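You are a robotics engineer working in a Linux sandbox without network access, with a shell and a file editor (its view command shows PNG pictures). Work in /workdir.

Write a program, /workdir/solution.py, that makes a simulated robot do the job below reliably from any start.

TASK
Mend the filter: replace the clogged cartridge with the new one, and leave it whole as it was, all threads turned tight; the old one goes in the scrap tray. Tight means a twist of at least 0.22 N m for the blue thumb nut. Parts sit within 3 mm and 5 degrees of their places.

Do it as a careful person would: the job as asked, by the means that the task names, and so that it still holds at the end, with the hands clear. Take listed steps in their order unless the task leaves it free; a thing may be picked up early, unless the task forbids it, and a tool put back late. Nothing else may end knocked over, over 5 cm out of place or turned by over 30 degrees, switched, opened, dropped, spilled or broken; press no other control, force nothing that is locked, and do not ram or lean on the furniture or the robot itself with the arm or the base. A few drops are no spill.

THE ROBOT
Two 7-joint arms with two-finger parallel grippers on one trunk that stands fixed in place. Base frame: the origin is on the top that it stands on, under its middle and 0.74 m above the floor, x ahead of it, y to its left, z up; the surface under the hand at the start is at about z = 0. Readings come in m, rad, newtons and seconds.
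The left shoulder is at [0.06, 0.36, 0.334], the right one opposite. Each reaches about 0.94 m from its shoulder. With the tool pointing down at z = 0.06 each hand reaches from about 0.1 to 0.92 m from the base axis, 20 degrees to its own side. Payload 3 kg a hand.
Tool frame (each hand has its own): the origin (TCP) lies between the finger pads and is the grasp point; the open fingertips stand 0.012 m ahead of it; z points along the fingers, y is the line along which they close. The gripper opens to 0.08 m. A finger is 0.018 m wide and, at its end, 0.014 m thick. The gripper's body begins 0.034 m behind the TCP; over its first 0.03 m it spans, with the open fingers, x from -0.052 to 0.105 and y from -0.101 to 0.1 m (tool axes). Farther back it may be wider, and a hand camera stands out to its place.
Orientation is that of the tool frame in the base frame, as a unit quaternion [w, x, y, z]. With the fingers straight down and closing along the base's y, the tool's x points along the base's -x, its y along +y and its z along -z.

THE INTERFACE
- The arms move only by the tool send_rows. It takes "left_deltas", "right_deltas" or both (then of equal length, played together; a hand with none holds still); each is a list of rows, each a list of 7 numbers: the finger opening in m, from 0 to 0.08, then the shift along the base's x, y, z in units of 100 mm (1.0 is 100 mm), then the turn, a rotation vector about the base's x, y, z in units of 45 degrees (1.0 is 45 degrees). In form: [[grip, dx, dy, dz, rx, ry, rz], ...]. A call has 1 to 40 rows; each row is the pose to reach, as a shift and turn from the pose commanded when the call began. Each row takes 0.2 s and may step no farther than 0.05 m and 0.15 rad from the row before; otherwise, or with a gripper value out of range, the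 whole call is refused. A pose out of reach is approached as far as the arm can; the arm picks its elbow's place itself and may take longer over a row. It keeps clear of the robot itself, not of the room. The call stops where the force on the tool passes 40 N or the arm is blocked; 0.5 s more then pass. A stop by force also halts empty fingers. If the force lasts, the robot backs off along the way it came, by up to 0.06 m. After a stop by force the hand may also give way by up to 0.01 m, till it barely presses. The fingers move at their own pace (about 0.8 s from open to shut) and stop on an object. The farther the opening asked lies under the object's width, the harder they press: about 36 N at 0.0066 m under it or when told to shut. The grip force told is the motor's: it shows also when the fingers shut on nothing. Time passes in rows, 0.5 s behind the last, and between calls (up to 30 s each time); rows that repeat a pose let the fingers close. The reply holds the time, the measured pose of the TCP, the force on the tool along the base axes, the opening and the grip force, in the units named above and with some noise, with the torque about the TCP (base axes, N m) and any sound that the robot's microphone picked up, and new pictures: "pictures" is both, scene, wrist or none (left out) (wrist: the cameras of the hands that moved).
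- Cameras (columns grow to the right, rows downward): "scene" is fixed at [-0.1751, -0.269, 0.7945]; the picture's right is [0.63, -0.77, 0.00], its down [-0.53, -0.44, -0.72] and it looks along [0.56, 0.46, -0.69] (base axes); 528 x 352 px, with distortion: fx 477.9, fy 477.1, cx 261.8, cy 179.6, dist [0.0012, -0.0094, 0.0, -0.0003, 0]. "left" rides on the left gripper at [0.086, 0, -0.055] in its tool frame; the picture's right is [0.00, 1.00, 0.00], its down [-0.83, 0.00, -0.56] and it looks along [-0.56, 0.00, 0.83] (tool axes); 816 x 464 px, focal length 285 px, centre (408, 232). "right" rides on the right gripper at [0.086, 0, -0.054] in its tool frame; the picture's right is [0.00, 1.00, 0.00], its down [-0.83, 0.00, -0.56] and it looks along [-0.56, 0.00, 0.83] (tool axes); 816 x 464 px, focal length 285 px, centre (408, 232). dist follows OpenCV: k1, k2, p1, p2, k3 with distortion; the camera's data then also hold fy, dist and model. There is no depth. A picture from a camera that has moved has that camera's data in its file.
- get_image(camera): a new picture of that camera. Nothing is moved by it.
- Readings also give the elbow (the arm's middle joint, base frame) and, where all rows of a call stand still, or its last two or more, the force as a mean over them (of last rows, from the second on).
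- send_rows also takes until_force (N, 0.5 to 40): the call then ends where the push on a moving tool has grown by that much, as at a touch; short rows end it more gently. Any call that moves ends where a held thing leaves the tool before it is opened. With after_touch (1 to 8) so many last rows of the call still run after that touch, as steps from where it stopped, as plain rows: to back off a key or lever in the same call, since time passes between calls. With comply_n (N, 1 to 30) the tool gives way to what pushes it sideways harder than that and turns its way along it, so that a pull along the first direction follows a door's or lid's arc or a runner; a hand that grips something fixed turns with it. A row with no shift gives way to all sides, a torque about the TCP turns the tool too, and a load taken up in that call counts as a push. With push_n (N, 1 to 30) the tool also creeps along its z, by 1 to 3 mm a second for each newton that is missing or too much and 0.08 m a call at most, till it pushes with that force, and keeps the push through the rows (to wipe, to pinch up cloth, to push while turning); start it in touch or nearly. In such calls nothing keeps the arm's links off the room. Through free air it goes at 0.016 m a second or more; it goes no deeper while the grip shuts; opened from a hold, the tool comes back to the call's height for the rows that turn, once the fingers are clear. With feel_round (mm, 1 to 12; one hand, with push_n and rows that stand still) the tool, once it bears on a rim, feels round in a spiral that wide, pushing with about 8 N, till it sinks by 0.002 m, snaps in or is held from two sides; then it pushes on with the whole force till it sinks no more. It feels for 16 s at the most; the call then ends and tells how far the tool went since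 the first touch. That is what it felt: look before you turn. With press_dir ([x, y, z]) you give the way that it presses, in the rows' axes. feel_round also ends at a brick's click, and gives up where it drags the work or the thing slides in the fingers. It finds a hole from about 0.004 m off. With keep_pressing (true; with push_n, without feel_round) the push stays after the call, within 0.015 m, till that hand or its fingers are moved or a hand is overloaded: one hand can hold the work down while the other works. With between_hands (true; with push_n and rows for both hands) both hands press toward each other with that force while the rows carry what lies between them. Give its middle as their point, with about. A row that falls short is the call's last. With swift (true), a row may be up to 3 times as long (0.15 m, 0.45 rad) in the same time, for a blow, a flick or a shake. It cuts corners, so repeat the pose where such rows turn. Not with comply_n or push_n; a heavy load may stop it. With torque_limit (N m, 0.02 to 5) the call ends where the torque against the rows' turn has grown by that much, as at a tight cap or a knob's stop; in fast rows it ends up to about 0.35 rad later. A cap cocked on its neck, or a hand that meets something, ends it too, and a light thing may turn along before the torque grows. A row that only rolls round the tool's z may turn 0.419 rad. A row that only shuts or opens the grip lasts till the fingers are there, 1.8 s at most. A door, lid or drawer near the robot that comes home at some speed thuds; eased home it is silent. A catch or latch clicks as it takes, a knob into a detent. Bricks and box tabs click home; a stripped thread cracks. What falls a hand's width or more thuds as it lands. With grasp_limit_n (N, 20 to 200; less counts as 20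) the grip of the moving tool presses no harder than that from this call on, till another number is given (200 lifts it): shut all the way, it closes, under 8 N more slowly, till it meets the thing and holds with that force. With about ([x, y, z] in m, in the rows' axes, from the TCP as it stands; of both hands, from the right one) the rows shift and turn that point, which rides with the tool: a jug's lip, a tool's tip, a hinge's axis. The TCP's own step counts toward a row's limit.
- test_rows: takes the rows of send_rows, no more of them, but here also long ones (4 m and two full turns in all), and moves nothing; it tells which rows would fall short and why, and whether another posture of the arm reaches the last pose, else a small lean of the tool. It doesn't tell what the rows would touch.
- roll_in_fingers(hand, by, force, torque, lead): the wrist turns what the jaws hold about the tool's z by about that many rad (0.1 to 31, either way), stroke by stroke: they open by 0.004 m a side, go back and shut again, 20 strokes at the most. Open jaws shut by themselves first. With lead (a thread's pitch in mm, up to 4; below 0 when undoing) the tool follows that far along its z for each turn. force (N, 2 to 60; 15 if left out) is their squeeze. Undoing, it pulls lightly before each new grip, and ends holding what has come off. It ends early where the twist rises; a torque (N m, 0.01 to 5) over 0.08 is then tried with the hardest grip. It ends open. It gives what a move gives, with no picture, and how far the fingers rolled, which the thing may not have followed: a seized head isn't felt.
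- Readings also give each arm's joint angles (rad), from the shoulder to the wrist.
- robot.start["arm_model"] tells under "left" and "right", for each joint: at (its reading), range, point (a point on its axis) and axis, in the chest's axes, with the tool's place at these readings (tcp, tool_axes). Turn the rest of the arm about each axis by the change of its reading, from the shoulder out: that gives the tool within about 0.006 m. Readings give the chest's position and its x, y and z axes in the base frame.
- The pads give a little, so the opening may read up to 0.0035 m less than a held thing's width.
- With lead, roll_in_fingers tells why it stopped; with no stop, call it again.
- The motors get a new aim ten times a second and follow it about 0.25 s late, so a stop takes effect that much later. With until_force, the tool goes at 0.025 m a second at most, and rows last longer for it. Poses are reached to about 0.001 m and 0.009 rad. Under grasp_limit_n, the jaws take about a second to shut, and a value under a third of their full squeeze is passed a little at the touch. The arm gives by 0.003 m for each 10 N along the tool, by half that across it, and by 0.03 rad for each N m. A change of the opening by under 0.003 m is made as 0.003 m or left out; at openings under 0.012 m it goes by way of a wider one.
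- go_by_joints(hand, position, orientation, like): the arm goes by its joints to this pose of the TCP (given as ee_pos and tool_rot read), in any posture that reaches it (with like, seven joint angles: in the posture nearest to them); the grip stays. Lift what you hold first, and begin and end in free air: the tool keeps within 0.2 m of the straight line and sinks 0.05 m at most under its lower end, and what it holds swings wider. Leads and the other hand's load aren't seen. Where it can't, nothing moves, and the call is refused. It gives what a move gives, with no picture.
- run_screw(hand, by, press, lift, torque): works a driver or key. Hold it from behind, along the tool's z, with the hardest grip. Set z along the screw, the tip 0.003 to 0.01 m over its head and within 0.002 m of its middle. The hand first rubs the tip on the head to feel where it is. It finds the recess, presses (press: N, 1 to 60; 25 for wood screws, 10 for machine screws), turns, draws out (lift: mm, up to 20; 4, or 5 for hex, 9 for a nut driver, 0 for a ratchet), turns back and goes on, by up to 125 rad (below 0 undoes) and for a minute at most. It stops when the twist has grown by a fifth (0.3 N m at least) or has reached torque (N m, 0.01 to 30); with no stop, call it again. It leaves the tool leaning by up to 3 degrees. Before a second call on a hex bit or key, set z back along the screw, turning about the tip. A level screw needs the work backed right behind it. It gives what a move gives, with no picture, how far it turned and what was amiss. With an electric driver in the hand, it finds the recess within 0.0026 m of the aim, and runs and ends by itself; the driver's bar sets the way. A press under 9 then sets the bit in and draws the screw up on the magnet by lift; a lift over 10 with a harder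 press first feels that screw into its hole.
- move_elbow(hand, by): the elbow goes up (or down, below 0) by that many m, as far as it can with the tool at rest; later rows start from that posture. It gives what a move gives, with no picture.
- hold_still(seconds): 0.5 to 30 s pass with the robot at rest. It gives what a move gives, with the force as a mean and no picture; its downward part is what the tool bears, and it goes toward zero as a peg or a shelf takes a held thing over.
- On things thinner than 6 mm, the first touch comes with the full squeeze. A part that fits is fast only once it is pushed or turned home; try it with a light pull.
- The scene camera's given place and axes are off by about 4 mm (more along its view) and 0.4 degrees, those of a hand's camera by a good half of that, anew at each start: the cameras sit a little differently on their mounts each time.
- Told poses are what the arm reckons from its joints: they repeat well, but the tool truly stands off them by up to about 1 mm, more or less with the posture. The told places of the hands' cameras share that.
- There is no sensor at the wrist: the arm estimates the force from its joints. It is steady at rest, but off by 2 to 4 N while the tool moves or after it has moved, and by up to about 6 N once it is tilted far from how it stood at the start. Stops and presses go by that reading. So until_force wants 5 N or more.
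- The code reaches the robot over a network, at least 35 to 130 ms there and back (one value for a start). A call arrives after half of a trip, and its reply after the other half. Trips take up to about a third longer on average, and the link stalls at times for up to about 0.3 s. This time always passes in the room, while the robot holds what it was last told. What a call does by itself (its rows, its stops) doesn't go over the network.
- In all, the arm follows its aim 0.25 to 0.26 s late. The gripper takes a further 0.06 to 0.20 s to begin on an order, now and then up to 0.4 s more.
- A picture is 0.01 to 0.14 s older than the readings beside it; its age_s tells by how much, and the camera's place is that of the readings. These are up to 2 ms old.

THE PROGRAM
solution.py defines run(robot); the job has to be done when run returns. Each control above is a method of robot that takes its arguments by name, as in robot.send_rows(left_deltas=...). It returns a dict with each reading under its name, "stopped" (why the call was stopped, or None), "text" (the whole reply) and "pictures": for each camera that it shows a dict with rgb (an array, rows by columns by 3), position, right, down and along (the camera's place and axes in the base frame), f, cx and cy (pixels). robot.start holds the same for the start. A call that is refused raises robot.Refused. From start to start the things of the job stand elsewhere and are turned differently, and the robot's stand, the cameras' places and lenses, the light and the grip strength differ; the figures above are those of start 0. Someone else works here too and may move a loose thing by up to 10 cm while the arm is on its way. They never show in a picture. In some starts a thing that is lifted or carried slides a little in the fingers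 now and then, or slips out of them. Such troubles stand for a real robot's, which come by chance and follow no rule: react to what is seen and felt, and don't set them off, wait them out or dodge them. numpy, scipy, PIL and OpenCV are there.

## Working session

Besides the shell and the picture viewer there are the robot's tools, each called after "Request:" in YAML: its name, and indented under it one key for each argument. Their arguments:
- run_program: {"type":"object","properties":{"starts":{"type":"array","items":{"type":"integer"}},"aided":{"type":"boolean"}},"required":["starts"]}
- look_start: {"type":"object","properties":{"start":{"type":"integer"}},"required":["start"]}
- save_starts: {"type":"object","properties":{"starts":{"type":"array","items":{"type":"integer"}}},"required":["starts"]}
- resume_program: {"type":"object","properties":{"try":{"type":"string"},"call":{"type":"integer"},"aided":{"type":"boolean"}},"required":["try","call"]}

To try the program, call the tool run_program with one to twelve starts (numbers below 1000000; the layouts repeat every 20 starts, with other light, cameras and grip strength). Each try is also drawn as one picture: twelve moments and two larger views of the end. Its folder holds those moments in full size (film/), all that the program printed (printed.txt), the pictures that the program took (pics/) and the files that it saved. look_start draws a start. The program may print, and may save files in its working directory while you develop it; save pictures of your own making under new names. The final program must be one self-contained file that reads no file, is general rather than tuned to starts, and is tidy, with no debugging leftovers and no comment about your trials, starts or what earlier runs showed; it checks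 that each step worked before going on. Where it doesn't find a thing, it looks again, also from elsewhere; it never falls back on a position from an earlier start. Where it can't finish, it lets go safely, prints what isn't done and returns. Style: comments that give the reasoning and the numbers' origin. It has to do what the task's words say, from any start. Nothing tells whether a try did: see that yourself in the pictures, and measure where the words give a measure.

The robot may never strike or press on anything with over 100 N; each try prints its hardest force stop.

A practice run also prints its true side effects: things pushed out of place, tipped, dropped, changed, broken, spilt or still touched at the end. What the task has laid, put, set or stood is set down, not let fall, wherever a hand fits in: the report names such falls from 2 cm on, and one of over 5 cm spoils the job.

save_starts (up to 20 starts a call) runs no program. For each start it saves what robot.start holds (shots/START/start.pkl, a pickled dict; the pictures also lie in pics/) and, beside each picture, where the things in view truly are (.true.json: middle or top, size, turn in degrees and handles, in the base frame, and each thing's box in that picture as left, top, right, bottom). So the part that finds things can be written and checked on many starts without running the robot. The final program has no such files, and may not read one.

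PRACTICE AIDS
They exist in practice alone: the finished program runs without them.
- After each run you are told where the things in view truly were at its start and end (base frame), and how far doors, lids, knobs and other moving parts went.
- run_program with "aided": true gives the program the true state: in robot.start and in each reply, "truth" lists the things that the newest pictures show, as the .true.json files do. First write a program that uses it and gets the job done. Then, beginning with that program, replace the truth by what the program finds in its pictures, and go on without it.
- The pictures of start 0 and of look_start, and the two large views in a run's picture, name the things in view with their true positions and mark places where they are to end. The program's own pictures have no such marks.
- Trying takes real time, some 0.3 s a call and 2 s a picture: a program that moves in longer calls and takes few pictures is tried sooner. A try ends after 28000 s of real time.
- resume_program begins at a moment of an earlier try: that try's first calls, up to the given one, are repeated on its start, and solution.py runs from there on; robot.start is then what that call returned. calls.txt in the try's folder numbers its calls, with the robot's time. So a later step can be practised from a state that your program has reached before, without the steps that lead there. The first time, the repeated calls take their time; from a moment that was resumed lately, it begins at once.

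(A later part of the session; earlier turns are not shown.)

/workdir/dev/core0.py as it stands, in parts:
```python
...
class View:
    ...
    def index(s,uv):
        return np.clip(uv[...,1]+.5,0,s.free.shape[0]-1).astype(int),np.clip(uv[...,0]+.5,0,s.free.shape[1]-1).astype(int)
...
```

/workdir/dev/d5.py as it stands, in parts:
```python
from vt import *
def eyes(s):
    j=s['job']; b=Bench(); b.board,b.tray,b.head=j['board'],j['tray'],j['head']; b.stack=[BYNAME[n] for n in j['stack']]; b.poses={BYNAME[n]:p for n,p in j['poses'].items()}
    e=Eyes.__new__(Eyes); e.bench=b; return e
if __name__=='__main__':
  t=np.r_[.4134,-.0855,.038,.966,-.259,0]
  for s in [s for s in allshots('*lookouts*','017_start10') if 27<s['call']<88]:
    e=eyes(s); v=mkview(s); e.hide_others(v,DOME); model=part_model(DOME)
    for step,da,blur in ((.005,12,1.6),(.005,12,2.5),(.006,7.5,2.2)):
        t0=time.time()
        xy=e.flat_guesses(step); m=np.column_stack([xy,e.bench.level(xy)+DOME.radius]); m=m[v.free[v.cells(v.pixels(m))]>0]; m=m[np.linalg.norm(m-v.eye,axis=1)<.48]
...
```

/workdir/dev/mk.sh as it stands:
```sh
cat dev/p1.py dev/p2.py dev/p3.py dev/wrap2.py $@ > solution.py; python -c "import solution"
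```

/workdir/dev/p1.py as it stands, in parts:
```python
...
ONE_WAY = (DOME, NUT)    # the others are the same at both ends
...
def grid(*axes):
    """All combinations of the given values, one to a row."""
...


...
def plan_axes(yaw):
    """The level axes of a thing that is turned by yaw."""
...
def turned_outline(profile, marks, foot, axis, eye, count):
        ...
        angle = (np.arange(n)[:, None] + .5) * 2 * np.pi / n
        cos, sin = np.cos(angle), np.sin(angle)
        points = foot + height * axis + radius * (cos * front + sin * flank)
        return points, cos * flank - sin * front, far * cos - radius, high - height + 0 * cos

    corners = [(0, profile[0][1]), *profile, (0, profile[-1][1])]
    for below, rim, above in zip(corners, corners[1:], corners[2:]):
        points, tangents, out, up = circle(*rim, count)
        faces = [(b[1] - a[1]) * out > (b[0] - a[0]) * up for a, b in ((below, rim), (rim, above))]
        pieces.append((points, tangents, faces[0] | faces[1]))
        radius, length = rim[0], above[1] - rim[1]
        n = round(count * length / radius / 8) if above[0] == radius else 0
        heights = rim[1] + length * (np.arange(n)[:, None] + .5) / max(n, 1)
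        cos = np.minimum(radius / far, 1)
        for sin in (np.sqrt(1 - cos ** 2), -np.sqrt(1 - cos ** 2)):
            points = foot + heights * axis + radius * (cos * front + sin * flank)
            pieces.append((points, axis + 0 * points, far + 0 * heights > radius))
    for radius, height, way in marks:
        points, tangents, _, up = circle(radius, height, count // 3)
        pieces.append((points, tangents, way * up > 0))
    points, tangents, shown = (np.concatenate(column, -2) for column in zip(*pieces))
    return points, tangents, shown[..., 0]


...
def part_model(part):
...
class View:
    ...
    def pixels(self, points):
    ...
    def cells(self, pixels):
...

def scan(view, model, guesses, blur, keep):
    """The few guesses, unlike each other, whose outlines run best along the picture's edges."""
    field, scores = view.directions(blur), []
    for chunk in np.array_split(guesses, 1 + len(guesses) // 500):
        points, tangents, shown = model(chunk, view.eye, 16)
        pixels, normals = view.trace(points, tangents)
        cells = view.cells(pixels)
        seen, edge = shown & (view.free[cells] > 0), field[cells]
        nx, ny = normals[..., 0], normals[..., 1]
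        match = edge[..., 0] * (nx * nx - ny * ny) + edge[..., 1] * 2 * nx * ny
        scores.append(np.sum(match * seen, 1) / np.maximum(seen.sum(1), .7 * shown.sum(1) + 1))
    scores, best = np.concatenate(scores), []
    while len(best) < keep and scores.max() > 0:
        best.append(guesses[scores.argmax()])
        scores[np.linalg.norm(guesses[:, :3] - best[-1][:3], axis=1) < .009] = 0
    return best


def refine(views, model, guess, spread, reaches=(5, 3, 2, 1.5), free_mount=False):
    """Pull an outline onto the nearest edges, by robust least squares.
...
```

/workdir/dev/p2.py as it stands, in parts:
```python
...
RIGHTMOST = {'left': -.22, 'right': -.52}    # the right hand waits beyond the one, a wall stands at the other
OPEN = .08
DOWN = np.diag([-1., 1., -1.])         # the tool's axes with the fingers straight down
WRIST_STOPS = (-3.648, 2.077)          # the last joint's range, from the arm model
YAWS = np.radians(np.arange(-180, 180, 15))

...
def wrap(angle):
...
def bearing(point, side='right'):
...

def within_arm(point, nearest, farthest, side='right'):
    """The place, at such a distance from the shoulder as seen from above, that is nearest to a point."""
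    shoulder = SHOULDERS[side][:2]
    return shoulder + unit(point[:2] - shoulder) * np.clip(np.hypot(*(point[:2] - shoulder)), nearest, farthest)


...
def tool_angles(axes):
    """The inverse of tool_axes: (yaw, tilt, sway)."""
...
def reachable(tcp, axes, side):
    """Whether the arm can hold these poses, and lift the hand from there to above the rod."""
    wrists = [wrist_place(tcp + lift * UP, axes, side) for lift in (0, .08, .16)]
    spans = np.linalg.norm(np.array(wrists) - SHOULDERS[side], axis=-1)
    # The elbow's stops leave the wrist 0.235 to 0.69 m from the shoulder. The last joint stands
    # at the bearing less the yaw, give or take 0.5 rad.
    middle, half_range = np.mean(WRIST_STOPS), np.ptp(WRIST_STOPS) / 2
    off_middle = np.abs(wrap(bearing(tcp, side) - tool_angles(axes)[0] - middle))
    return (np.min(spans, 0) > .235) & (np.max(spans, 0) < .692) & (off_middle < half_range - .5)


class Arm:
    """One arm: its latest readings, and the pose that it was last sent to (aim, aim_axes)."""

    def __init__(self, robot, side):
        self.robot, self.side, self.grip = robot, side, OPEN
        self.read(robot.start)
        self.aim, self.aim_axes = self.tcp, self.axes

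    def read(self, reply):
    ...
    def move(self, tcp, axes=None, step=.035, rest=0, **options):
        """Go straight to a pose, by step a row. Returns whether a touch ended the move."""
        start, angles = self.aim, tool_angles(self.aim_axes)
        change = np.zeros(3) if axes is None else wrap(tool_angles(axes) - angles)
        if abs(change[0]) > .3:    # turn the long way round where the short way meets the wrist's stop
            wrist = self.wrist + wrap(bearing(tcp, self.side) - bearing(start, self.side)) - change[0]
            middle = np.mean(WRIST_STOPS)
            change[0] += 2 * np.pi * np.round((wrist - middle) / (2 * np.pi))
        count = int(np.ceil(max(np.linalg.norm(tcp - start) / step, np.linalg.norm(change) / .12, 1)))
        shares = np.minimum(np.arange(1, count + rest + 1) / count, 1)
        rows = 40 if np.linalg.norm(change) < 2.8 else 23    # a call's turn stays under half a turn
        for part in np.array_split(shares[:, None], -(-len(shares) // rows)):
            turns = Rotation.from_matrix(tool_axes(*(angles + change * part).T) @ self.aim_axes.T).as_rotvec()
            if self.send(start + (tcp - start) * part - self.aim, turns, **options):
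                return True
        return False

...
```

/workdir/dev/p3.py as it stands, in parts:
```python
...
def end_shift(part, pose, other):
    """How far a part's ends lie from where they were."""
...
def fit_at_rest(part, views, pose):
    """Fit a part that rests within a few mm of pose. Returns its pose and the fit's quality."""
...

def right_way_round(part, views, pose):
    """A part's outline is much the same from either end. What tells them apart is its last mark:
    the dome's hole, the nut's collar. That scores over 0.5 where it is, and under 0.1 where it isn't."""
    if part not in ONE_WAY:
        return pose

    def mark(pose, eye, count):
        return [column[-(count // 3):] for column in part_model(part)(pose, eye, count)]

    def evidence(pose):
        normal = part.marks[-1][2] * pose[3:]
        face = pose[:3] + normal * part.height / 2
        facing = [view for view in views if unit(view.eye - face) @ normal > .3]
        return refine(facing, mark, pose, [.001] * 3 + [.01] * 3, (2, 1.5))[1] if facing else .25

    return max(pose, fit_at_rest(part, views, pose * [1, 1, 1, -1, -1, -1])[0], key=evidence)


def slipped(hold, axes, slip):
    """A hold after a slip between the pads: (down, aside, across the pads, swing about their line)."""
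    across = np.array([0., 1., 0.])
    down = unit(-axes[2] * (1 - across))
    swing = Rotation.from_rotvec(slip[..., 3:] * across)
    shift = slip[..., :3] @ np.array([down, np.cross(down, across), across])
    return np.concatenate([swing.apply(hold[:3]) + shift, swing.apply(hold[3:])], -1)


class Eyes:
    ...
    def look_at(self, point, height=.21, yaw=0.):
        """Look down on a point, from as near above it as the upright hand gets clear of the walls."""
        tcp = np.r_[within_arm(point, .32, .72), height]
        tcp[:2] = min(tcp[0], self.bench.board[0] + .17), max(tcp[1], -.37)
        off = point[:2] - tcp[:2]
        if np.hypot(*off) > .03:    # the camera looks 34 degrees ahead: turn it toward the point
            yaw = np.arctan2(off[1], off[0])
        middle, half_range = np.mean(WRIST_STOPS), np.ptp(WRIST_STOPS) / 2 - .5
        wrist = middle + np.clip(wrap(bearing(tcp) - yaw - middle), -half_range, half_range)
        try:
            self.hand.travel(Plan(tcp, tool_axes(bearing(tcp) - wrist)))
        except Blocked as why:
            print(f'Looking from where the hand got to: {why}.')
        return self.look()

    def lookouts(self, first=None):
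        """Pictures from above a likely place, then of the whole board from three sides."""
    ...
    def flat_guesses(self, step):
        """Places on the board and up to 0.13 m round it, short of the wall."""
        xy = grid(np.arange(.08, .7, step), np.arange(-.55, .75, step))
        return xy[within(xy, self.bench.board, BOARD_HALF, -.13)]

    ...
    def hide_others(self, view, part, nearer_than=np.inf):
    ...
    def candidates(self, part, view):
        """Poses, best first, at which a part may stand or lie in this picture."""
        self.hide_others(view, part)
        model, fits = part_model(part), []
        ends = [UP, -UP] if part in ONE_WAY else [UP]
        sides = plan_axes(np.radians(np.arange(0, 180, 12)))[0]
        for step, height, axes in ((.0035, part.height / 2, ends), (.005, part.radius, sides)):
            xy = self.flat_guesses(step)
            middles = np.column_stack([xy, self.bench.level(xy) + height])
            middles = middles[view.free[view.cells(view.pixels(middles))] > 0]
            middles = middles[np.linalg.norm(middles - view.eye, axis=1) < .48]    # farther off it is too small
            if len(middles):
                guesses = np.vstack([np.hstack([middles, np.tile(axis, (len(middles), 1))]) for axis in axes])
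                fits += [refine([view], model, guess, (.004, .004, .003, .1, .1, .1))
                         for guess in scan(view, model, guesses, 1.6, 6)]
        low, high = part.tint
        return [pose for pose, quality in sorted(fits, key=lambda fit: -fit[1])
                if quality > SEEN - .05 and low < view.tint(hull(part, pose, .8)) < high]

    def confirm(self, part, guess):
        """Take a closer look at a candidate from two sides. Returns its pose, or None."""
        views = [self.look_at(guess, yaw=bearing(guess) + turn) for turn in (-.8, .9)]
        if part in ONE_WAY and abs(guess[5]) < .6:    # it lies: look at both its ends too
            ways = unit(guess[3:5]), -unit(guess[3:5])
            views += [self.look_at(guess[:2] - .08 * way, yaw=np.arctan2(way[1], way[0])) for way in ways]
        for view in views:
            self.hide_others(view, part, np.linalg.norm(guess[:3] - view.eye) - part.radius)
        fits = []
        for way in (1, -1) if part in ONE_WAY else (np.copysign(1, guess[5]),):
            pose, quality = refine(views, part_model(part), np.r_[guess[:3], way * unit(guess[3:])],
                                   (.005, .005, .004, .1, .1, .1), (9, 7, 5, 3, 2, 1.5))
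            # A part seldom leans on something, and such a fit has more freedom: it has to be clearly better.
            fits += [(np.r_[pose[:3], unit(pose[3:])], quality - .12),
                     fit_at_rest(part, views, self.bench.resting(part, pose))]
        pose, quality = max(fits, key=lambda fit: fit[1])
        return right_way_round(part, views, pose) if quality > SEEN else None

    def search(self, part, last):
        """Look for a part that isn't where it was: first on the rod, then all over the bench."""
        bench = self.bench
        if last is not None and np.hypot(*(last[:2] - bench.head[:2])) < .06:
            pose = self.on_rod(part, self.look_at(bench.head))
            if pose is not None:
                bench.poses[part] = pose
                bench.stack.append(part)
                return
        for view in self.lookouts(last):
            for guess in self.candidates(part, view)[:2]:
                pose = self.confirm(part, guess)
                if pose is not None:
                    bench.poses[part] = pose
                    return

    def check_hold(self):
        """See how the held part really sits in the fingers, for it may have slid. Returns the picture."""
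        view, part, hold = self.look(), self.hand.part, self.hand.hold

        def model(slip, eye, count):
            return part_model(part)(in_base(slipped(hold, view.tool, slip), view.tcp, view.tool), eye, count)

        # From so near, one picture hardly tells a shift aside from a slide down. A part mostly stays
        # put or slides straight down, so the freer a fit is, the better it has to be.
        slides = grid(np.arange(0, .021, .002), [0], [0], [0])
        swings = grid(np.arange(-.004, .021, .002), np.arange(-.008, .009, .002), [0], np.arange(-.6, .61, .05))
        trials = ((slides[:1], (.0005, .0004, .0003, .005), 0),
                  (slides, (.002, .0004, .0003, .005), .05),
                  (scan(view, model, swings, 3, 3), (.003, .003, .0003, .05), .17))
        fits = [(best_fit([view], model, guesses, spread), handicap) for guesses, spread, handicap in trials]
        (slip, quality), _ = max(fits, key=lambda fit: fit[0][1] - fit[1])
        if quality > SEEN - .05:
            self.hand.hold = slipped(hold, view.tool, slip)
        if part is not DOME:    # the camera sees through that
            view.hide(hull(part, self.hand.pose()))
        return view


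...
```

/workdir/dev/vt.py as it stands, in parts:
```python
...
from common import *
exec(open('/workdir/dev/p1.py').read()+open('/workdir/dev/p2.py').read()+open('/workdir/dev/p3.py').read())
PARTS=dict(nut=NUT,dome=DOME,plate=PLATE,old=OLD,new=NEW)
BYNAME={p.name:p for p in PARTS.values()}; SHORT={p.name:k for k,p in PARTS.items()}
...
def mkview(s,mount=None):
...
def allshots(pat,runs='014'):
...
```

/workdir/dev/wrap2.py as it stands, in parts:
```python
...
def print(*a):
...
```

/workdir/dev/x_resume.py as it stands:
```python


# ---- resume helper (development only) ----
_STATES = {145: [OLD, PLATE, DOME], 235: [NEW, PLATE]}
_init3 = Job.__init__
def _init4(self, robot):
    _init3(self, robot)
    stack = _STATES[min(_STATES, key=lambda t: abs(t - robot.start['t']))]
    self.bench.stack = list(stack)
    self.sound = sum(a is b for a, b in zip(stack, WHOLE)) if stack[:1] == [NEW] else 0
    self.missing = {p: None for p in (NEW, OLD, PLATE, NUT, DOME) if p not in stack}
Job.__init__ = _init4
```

View /workdir/dev/a.png

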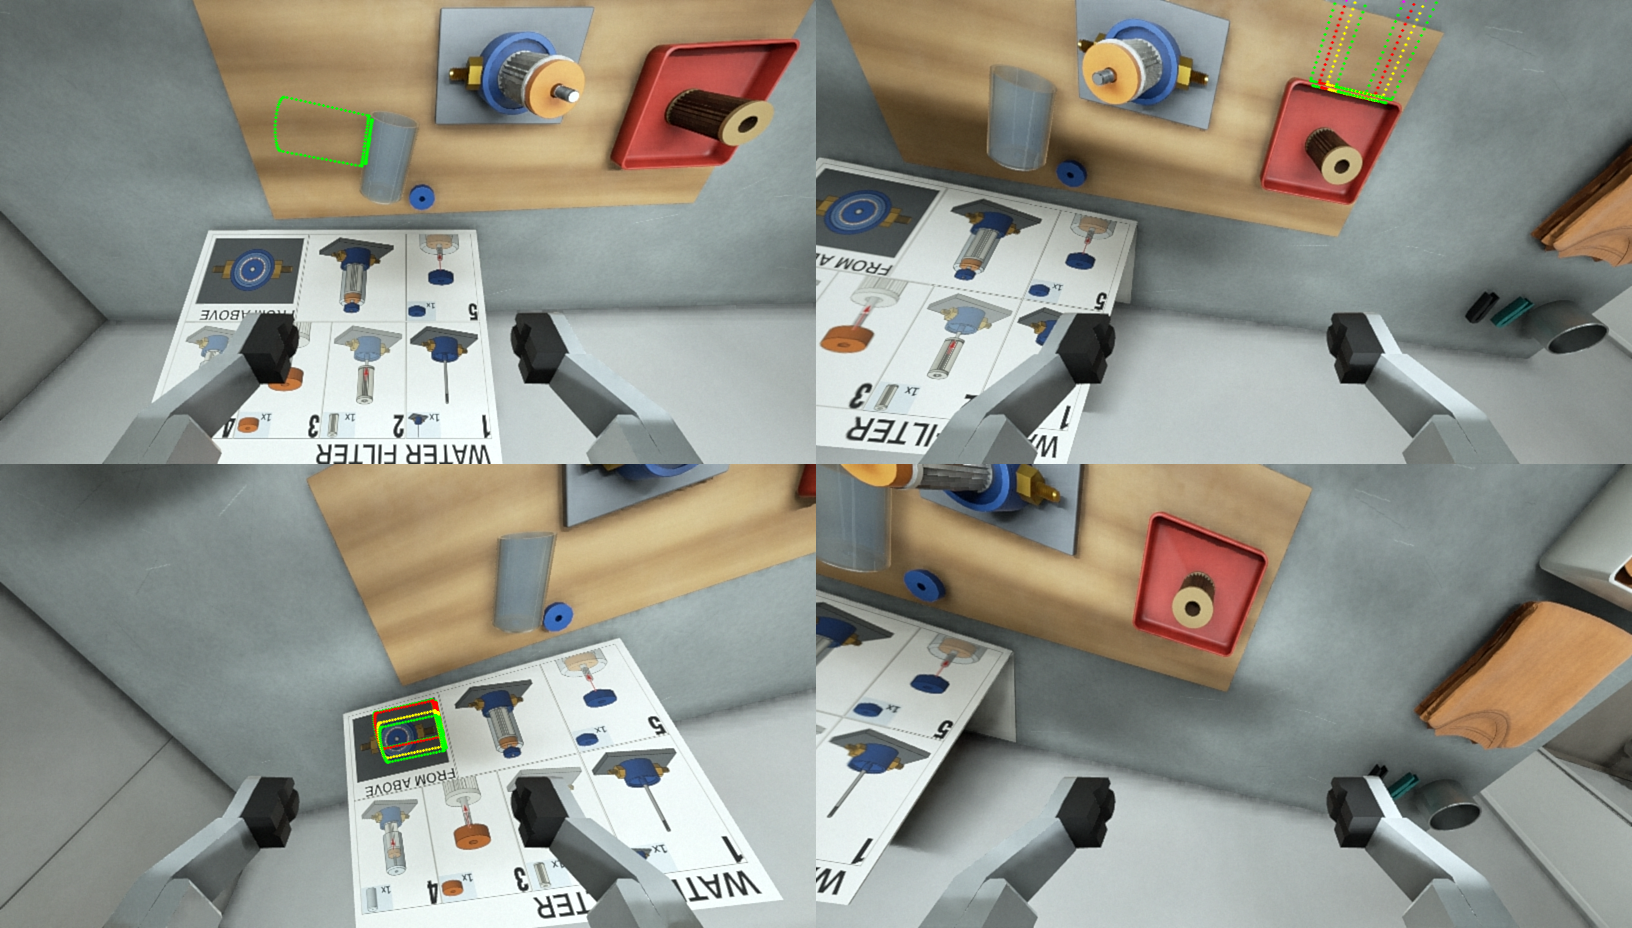

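```bash
cd /workdir && python - <<'E'
p='dev/p1.py'; s=open(p).read()
s=s.replace('''        faces = [(b[1] - a[1]) * out > (b[0] - a[0]) * up for a, b in ((below, rim), (rim, above))]
''','''        # An end that is seen within 11 degrees of edge-on would match any straight line, so it doesn't count.
        faces = [rise * out - flare * up > .2 * abs(flare) * far for flare, rise in np.diff([below, rim, above], axis=0)]
''')
s=s.replace("pieces.append((points, tangents, way * up > 0))","pieces.append((points, tangents, way * up > .2 * far))")
s=s.replace("def scan(view, model, guesses, blur, keep):","def scan(view, model, guesses, blur, keep, apart=.009):")
s=s.replace("axis=1) < .009] = 0","axis=1) < apart] = 0")
open(p,'w').write(s)

p='dev/p2.py'; s=open(p).read()
s=s.replace('''def within_arm(point''','''def wrist_angle(tcp, yaw, side):
    """The last joint's angle, give or take 0.5 rad. The left arm's joints count the other way round."""
    middle = np.mean(WRIST_STOPS)
    return middle + wrap(SENSE[side] * (bearing(tcp, side) - yaw) - middle)


def within_arm(point''')
s=s.replace('''OPEN = .08
''','''SENSE = {'left': -1, 'right': 1}
OPEN = .08
''')
old=s[s.index("    # The elbow's stops leave the wrist"):s.index("class Arm:")]
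s=s.replace(old,'''    angle = wrist_angle(tcp, tool_angles(axes)[0], side)
    # The elbow's stops leave the wrist 0.235 to 0.69 m from the shoulder.
    return (spans.min(0) > .235) & (spans.max(0) < .692) & (angle > WRIST_FREE[0]) & (angle < WRIST_FREE[1])


''')
s=s.replace('''YAWS = np.radians''','''WRIST_FREE = WRIST_STOPS + np.array([.5, -.5])
YAWS = np.radians''')
old=s[s.index("            wrist = self.wrist + wrap(bearing(tcp, self.side)"):s.index("        count = int(np.ceil(max(np.linalg.norm(tcp - start)")]
s=s.replace(old,'''            sense, swing = SENSE[self.side], wrap(bearing(tcp, self.side) - bearing(start, self.side))
            wrist = self.wrist + sense * (swing - change[0])
            change[0] += sense * 2 * np.pi * np.round((wrist - np.mean(WRIST_STOPS)) / (2 * np.pi))
''')
open(p,'w').write(s)

p='dev/p3.py'; s=open(p).read()
old=s[s.index("def right_way_round"):s.index("def slipped(")]
s=s.replace(old,'''def right_way_up(part, views, pose):
    """A standing part's outline is much the same either way up. What tells is its last mark, the
    dome's hole or the nut's collar: that scores over 0.5 where it is, and under 0.1 where it isn't."""
    if part not in ONE_WAY or abs(pose[5]) < .9:
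        return pose

    def mark(pose, eye, count):
        return [column[-(count // 3):] for column in part_model(part)(pose, eye, count)]

    axis = pose[3:] * np.sign(pose[5]) * part.marks[-1][2]
    mark_up, mark_down = (fit_at_rest(part, views, np.r_[pose[:3], way * axis])[0] for way in (1, -1))
    return mark_up if refine(views, mark, mark_up, [.001] * 3 + [.01] * 3, (2, 1.5))[1] > .25 else mark_down


''').replace('right_way_round','right_way_up')
old=s[s.index("        if part in ONE_WAY and abs(guess[5]) < .6:"):s.index("        for view in views:\n            self.hide_others")]
s=s.replace(old,'')
s=s.replace('''        middle, half_range = np.mean(WRIST_STOPS), np.ptp(WRIST_STOPS) / 2 - .5
        wrist = middle + np.clip(wrap(bearing(tcp) - yaw - middle), -half_range, half_range)
''','''        wrist = np.clip(wrist_angle(tcp, yaw, 'right'), *WRIST_FREE)
''')
s=s.replace('''        """Places on the board and up to 0.13 m round it, short of the wall."""
        xy = grid(np.arange(.08, .7, step), np.arange(-.55, .75, step))
''','''        """Places on the board and up to 0.13 m round it, short of the leaflet with its pictures of the parts."""
        xy = grid(np.arange(.08, self.bench.board[0] + .2, step), np.arange(-.55, .75, step))
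''')
s=s.replace("for guess in scan(view, model, guesses, 1.6, 6)]","for guess in scan(view, model, guesses, 1.8, 10, .015)]")
s=s.replace("sides = plan_axes(np.radians(np.arange(0, 180, 12)))[0]","sides = plan_axes(np.radians(np.arange(0, 180, 9)))[0]")
old=s[s.index("        for view in self.lookouts(last):\n            for guess in self.candidates"):s.index("    def check_hold(self):")]
s=s.replace(old,'''        rejected = []
        for view in self.lookouts(last):
            fresh = [guess for guess in self.candidates(part, view)
                     if sum(end_shift(part, guess, other) < .015 for other in rejected) < 2]
            for guess in fresh[:3]:
                pose = self.confirm(part, guess)
                if pose is not None:
                    bench.poses[part] = pose
                    return
                rejected.append(guess)

''')
open(p,'w').write(s)
E
cat > dev/d7.py <<'E'
from d5 import *
from multiprocessing import Pool
def f(s):
    out=[]
    if not s['job'] or s['job']['held']: return out
    for name in s['job']['missing']:
        part=BYNAME[name]; t=s['truth'].get(SHORT[name])
        if not t or t['centre'][2]>.07: continue
        e=eyes(s); v=mkview(s); c=np.array(t['centre']); e.hide_others(v,part)
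        if not v.free[v.cells(v.pixels(c))] or np.linalg.norm(c-v.eye)>.48: continue
        t0=time.time(); C=e.candidates(part,v); d=[np.linalg.norm(g[:3]-c) for g in C]
        rank=next((i for i,x in enumerate(d) if x<.012),None)
        out.append(f"{s['name']} {SHORT[name]} tilt {t['tilt']} dist {np.linalg.norm(c-v.eye):.2f} rank {rank} of {len(C)} {time.time()-t0:.1f}s")
    return out
S=[s for r in ('016','017','018') for s in allshots('*lookouts*',r)]
with Pool(8) as P:
    for o in P.map(f,S):
        for l in o: print(l)
E
cd dev; nproc; OMP_NUM_THREADS=1 python d7.py
```

```text
2
016_start10/007 new tilt 0 dist 0.35 rank 0 of 1 9.1s
016_start10/027 plate tilt 0 dist 0.31 rank 0 of 8 5.7s
016_start16/007 new tilt 0 dist 0.34 rank 0 of 4 10.1s
016_start16/015 nut tilt 0 dist 0.31 rank 0 of 1 8.0s
016_start3/007 new tilt 0 dist 0.38 rank 0 of 2 9.7s
016_start31/007 new tilt 0 dist 0.40 rank 0 of 3 9.9s
016_start34/007 new tilt 0 dist 0.36 rank 0 of 1 9.6s
016_start35/007 new tilt 0 dist 0.40 rank 0 of 1 9.6s
016_start35/047 dome tilt 0 dist 0.26 rank 0 of 2 7.5s
016_start37/007 new tilt 0 dist 0.39 rank 0 of 2 9.5s
016_start38/007 new tilt 0 dist 0.38 rank 0 of 1 9.5s
016_start39/007 new tilt 0 dist 0.40 rank 0 of 2 9.6s
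016_start5/007 new tilt 0 dist 0.39 rank 0 of 1 10.0s
016_start5/039 new tilt 91 dist 0.31 rank 0 of 6 6.7s
016_start5/069 new tilt 180 dist 0.28 rank 0 of 2 8.9s
016_start5/090 dome tilt 0 dist 0.27 rank 0 of 4 7.0s
016_start5/097 dome tilt 180 dist 0.27 rank 0 of 4 10.9s
016_start5/104 dome tilt 0 dist 0.27 rank 0 of 3 10.8s
016_start5/111 dome tilt 180 dist 0.27 rank 0 of 5 10.7s
016_start5/118 dome tilt 0 dist 0.27 rank 0 of 4 10.5s
016_start7/007 new tilt 0 dist 0.39 rank 0 of 1 9.2s
016_start9/007 new tilt 0 dist 0.39 rank 0 of 1 9.4s
016_start9/047 dome tilt 0 dist 0.27 rank 0 of 2 8.1s
016_start9/054 dome tilt 180 dist 0.27 rank 0 of 3 8.8s
016_start9/061 dome tilt 0 dist 0.27 rank 0 of 2 8.3s
016_start9/068 dome tilt 180 dist 0.27 rank 0 of 2 8.3s
016_start9/075 dome tilt 0 dist 0.27 rank 0 of 2 8.6s
016_start9/082 dome tilt 180 dist 0.27 rank 0 of 2 8.6s
016_start9/089 dome tilt 0 dist 0.27 rank 0 of 2 8.9s
016_start9/096 dome tilt 180 dist 0.27 rank 0 of 2 8.5s
017_start10/007 old tilt 0 dist 0.46 rank 0 of 7 9.9s
017_start10/007 nut tilt 0 dist 0.41 rank 0 of 1 6.1s
017_start10/007 dome tilt 90 dist 0.36 rank 0 of 2 6.5s
017_start10/010 nut tilt 0 dist 0.41 rank 0 of 1 3.5s
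017_start10/010 dome tilt 90 dist 0.36 rank 1 of 3 2.2s
017_start10/013 dome tilt 90 dist 0.36 rank 1 of 7 7.2s
017_start10/018 dome tilt 90 dist 0.42 rank None of 5 4.9s
017_start10/027 dome tilt 90 dist 0.37 rank 1 of 7 6.3s
017_start10/037 dome tilt 90 dist 0.35 rank 3 of 5 5.8s
017_start10/058 dome tilt 0 dist 0.27 rank 0 of 5 5.1s
018_start9/007 new tilt 0 dist 0.39 rank 0 of 1 6.9s
018_start9/007 nut tilt 180 dist 0.36 rank 0 of 1 3.1s
018_start9/010 nut tilt 180 dist 0.36 rank 0 of 1 1.5s
018_start9/026 plate tilt 0 dist 0.30 rank 0 of 10 3.6s
018_start9/058 nut tilt 180 dist 0.32 rank 0 of 2 4.5s
```

```bash
cd /workdir && python dev/t1.py | cut -c1-60 | tail -3; sh dev/mk.sh dev/x_resume.py
```

```text
17 [0.4  0.07] (0.28,0.07 0/0) 0/0(0.41,-0.08 0/0) 0/0(0.29,
18 [0.36 0.08] (0.26,-0.04 30/0) 0/0(0.41,-0.12 0/0) 0/0(0.2
19 [0.33 0.  ] (0.35,-0.20 0/0) 0/0(0.40,0.14 -15/0) 0/0(0.2
```

Request:
resume_program:
  try: "014_start9"
  call: 71
  aided: true

```text
start 9: the program ran to its end; ended at 599 s after 275 calls; force stops 0; side effects: none; picture: runs/019_start9/film.png
truly, at the start (base frame, m): filter head middle [0.32, 0.072, 0.092], turned -78.0 degrees; new cartridge middle [0.39, -0.228, 0.048], turned -117.0 degrees; pressure plate middle [0.32, 0.072, 0.143], turned -78.0 degrees; filter dome middle [0.32, 0.072, 0.108], turned -78.0 degrees; blue thumb nut middle [0.32, 0.072, 0.164], turned -78.0 degrees; clogged cartridge middle [0.32, 0.072, 0.098], turned -78.0 degrees; scrap tray top [0.362, 0.285, 0.013], turned 93.0 degrees; filter leaflet middle [0.636, -0.18, 0.133], turned -90.0 degrees; scrap tray middle [0.362, 0.285, 0.024], turned -87.0 degrees; filter board middle [0.373, 0.06, 0.005], turned -87.0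 degrees
truly, at the end (base frame, m): filter head middle [0.32, 0.073, 0.092], turned -78.0 degrees; new cartridge middle [0.321, 0.074, 0.098], turned -113.0 degrees; pressure plate middle [0.32, 0.073, 0.143], turned -77.0 degrees; filter dome middle [0.32, 0.074, 0.107], turned -105.0 degrees; blue thumb nut middle [0.32, 0.073, 0.164], turned -136.0 degrees; clogged cartridge middle [0.361, 0.285, 0.052], turned -93.0 degrees; scrap tray top [0.363, 0.285, 0.013], turned 93.0 degrees; scrap tray middle [0.363, 0.285, 0.024], turned -87.0 degrees; folded orange t-shirt middle [0.351, 0.74, 0.031], turned -89.0 degrees; folded orange t-shirt middle [0.361, 0.744, 0.01], turned -91.0 degrees; filter board middle [0.373, 0.061, 0.005], turned -87.0 degrees; black peg middle [0.607, 0.69, 0.008], turned -82.0 degrees; white wash basket middle [0.101, 0.775, 0.04], turned -90.0 degrees; teal peg middle [0.607, 0.755, 0.008], turned -96.0 degrees; peg tin middle [0.606, 0.85, 0.028], turned 90.0 degrees
#141 Setback: the dome is no longer where it was.
#266 The thumb nut is tight, at about 0.50 N m.
#275 The filter is mended, and the clogged cartridge is in the tray.
t=599 real=621 calls=275
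```

```bash
cd /workdir && sh dev/mk.sh; cp solution.py dev/keep_020.py
```

```text
(no output)
```

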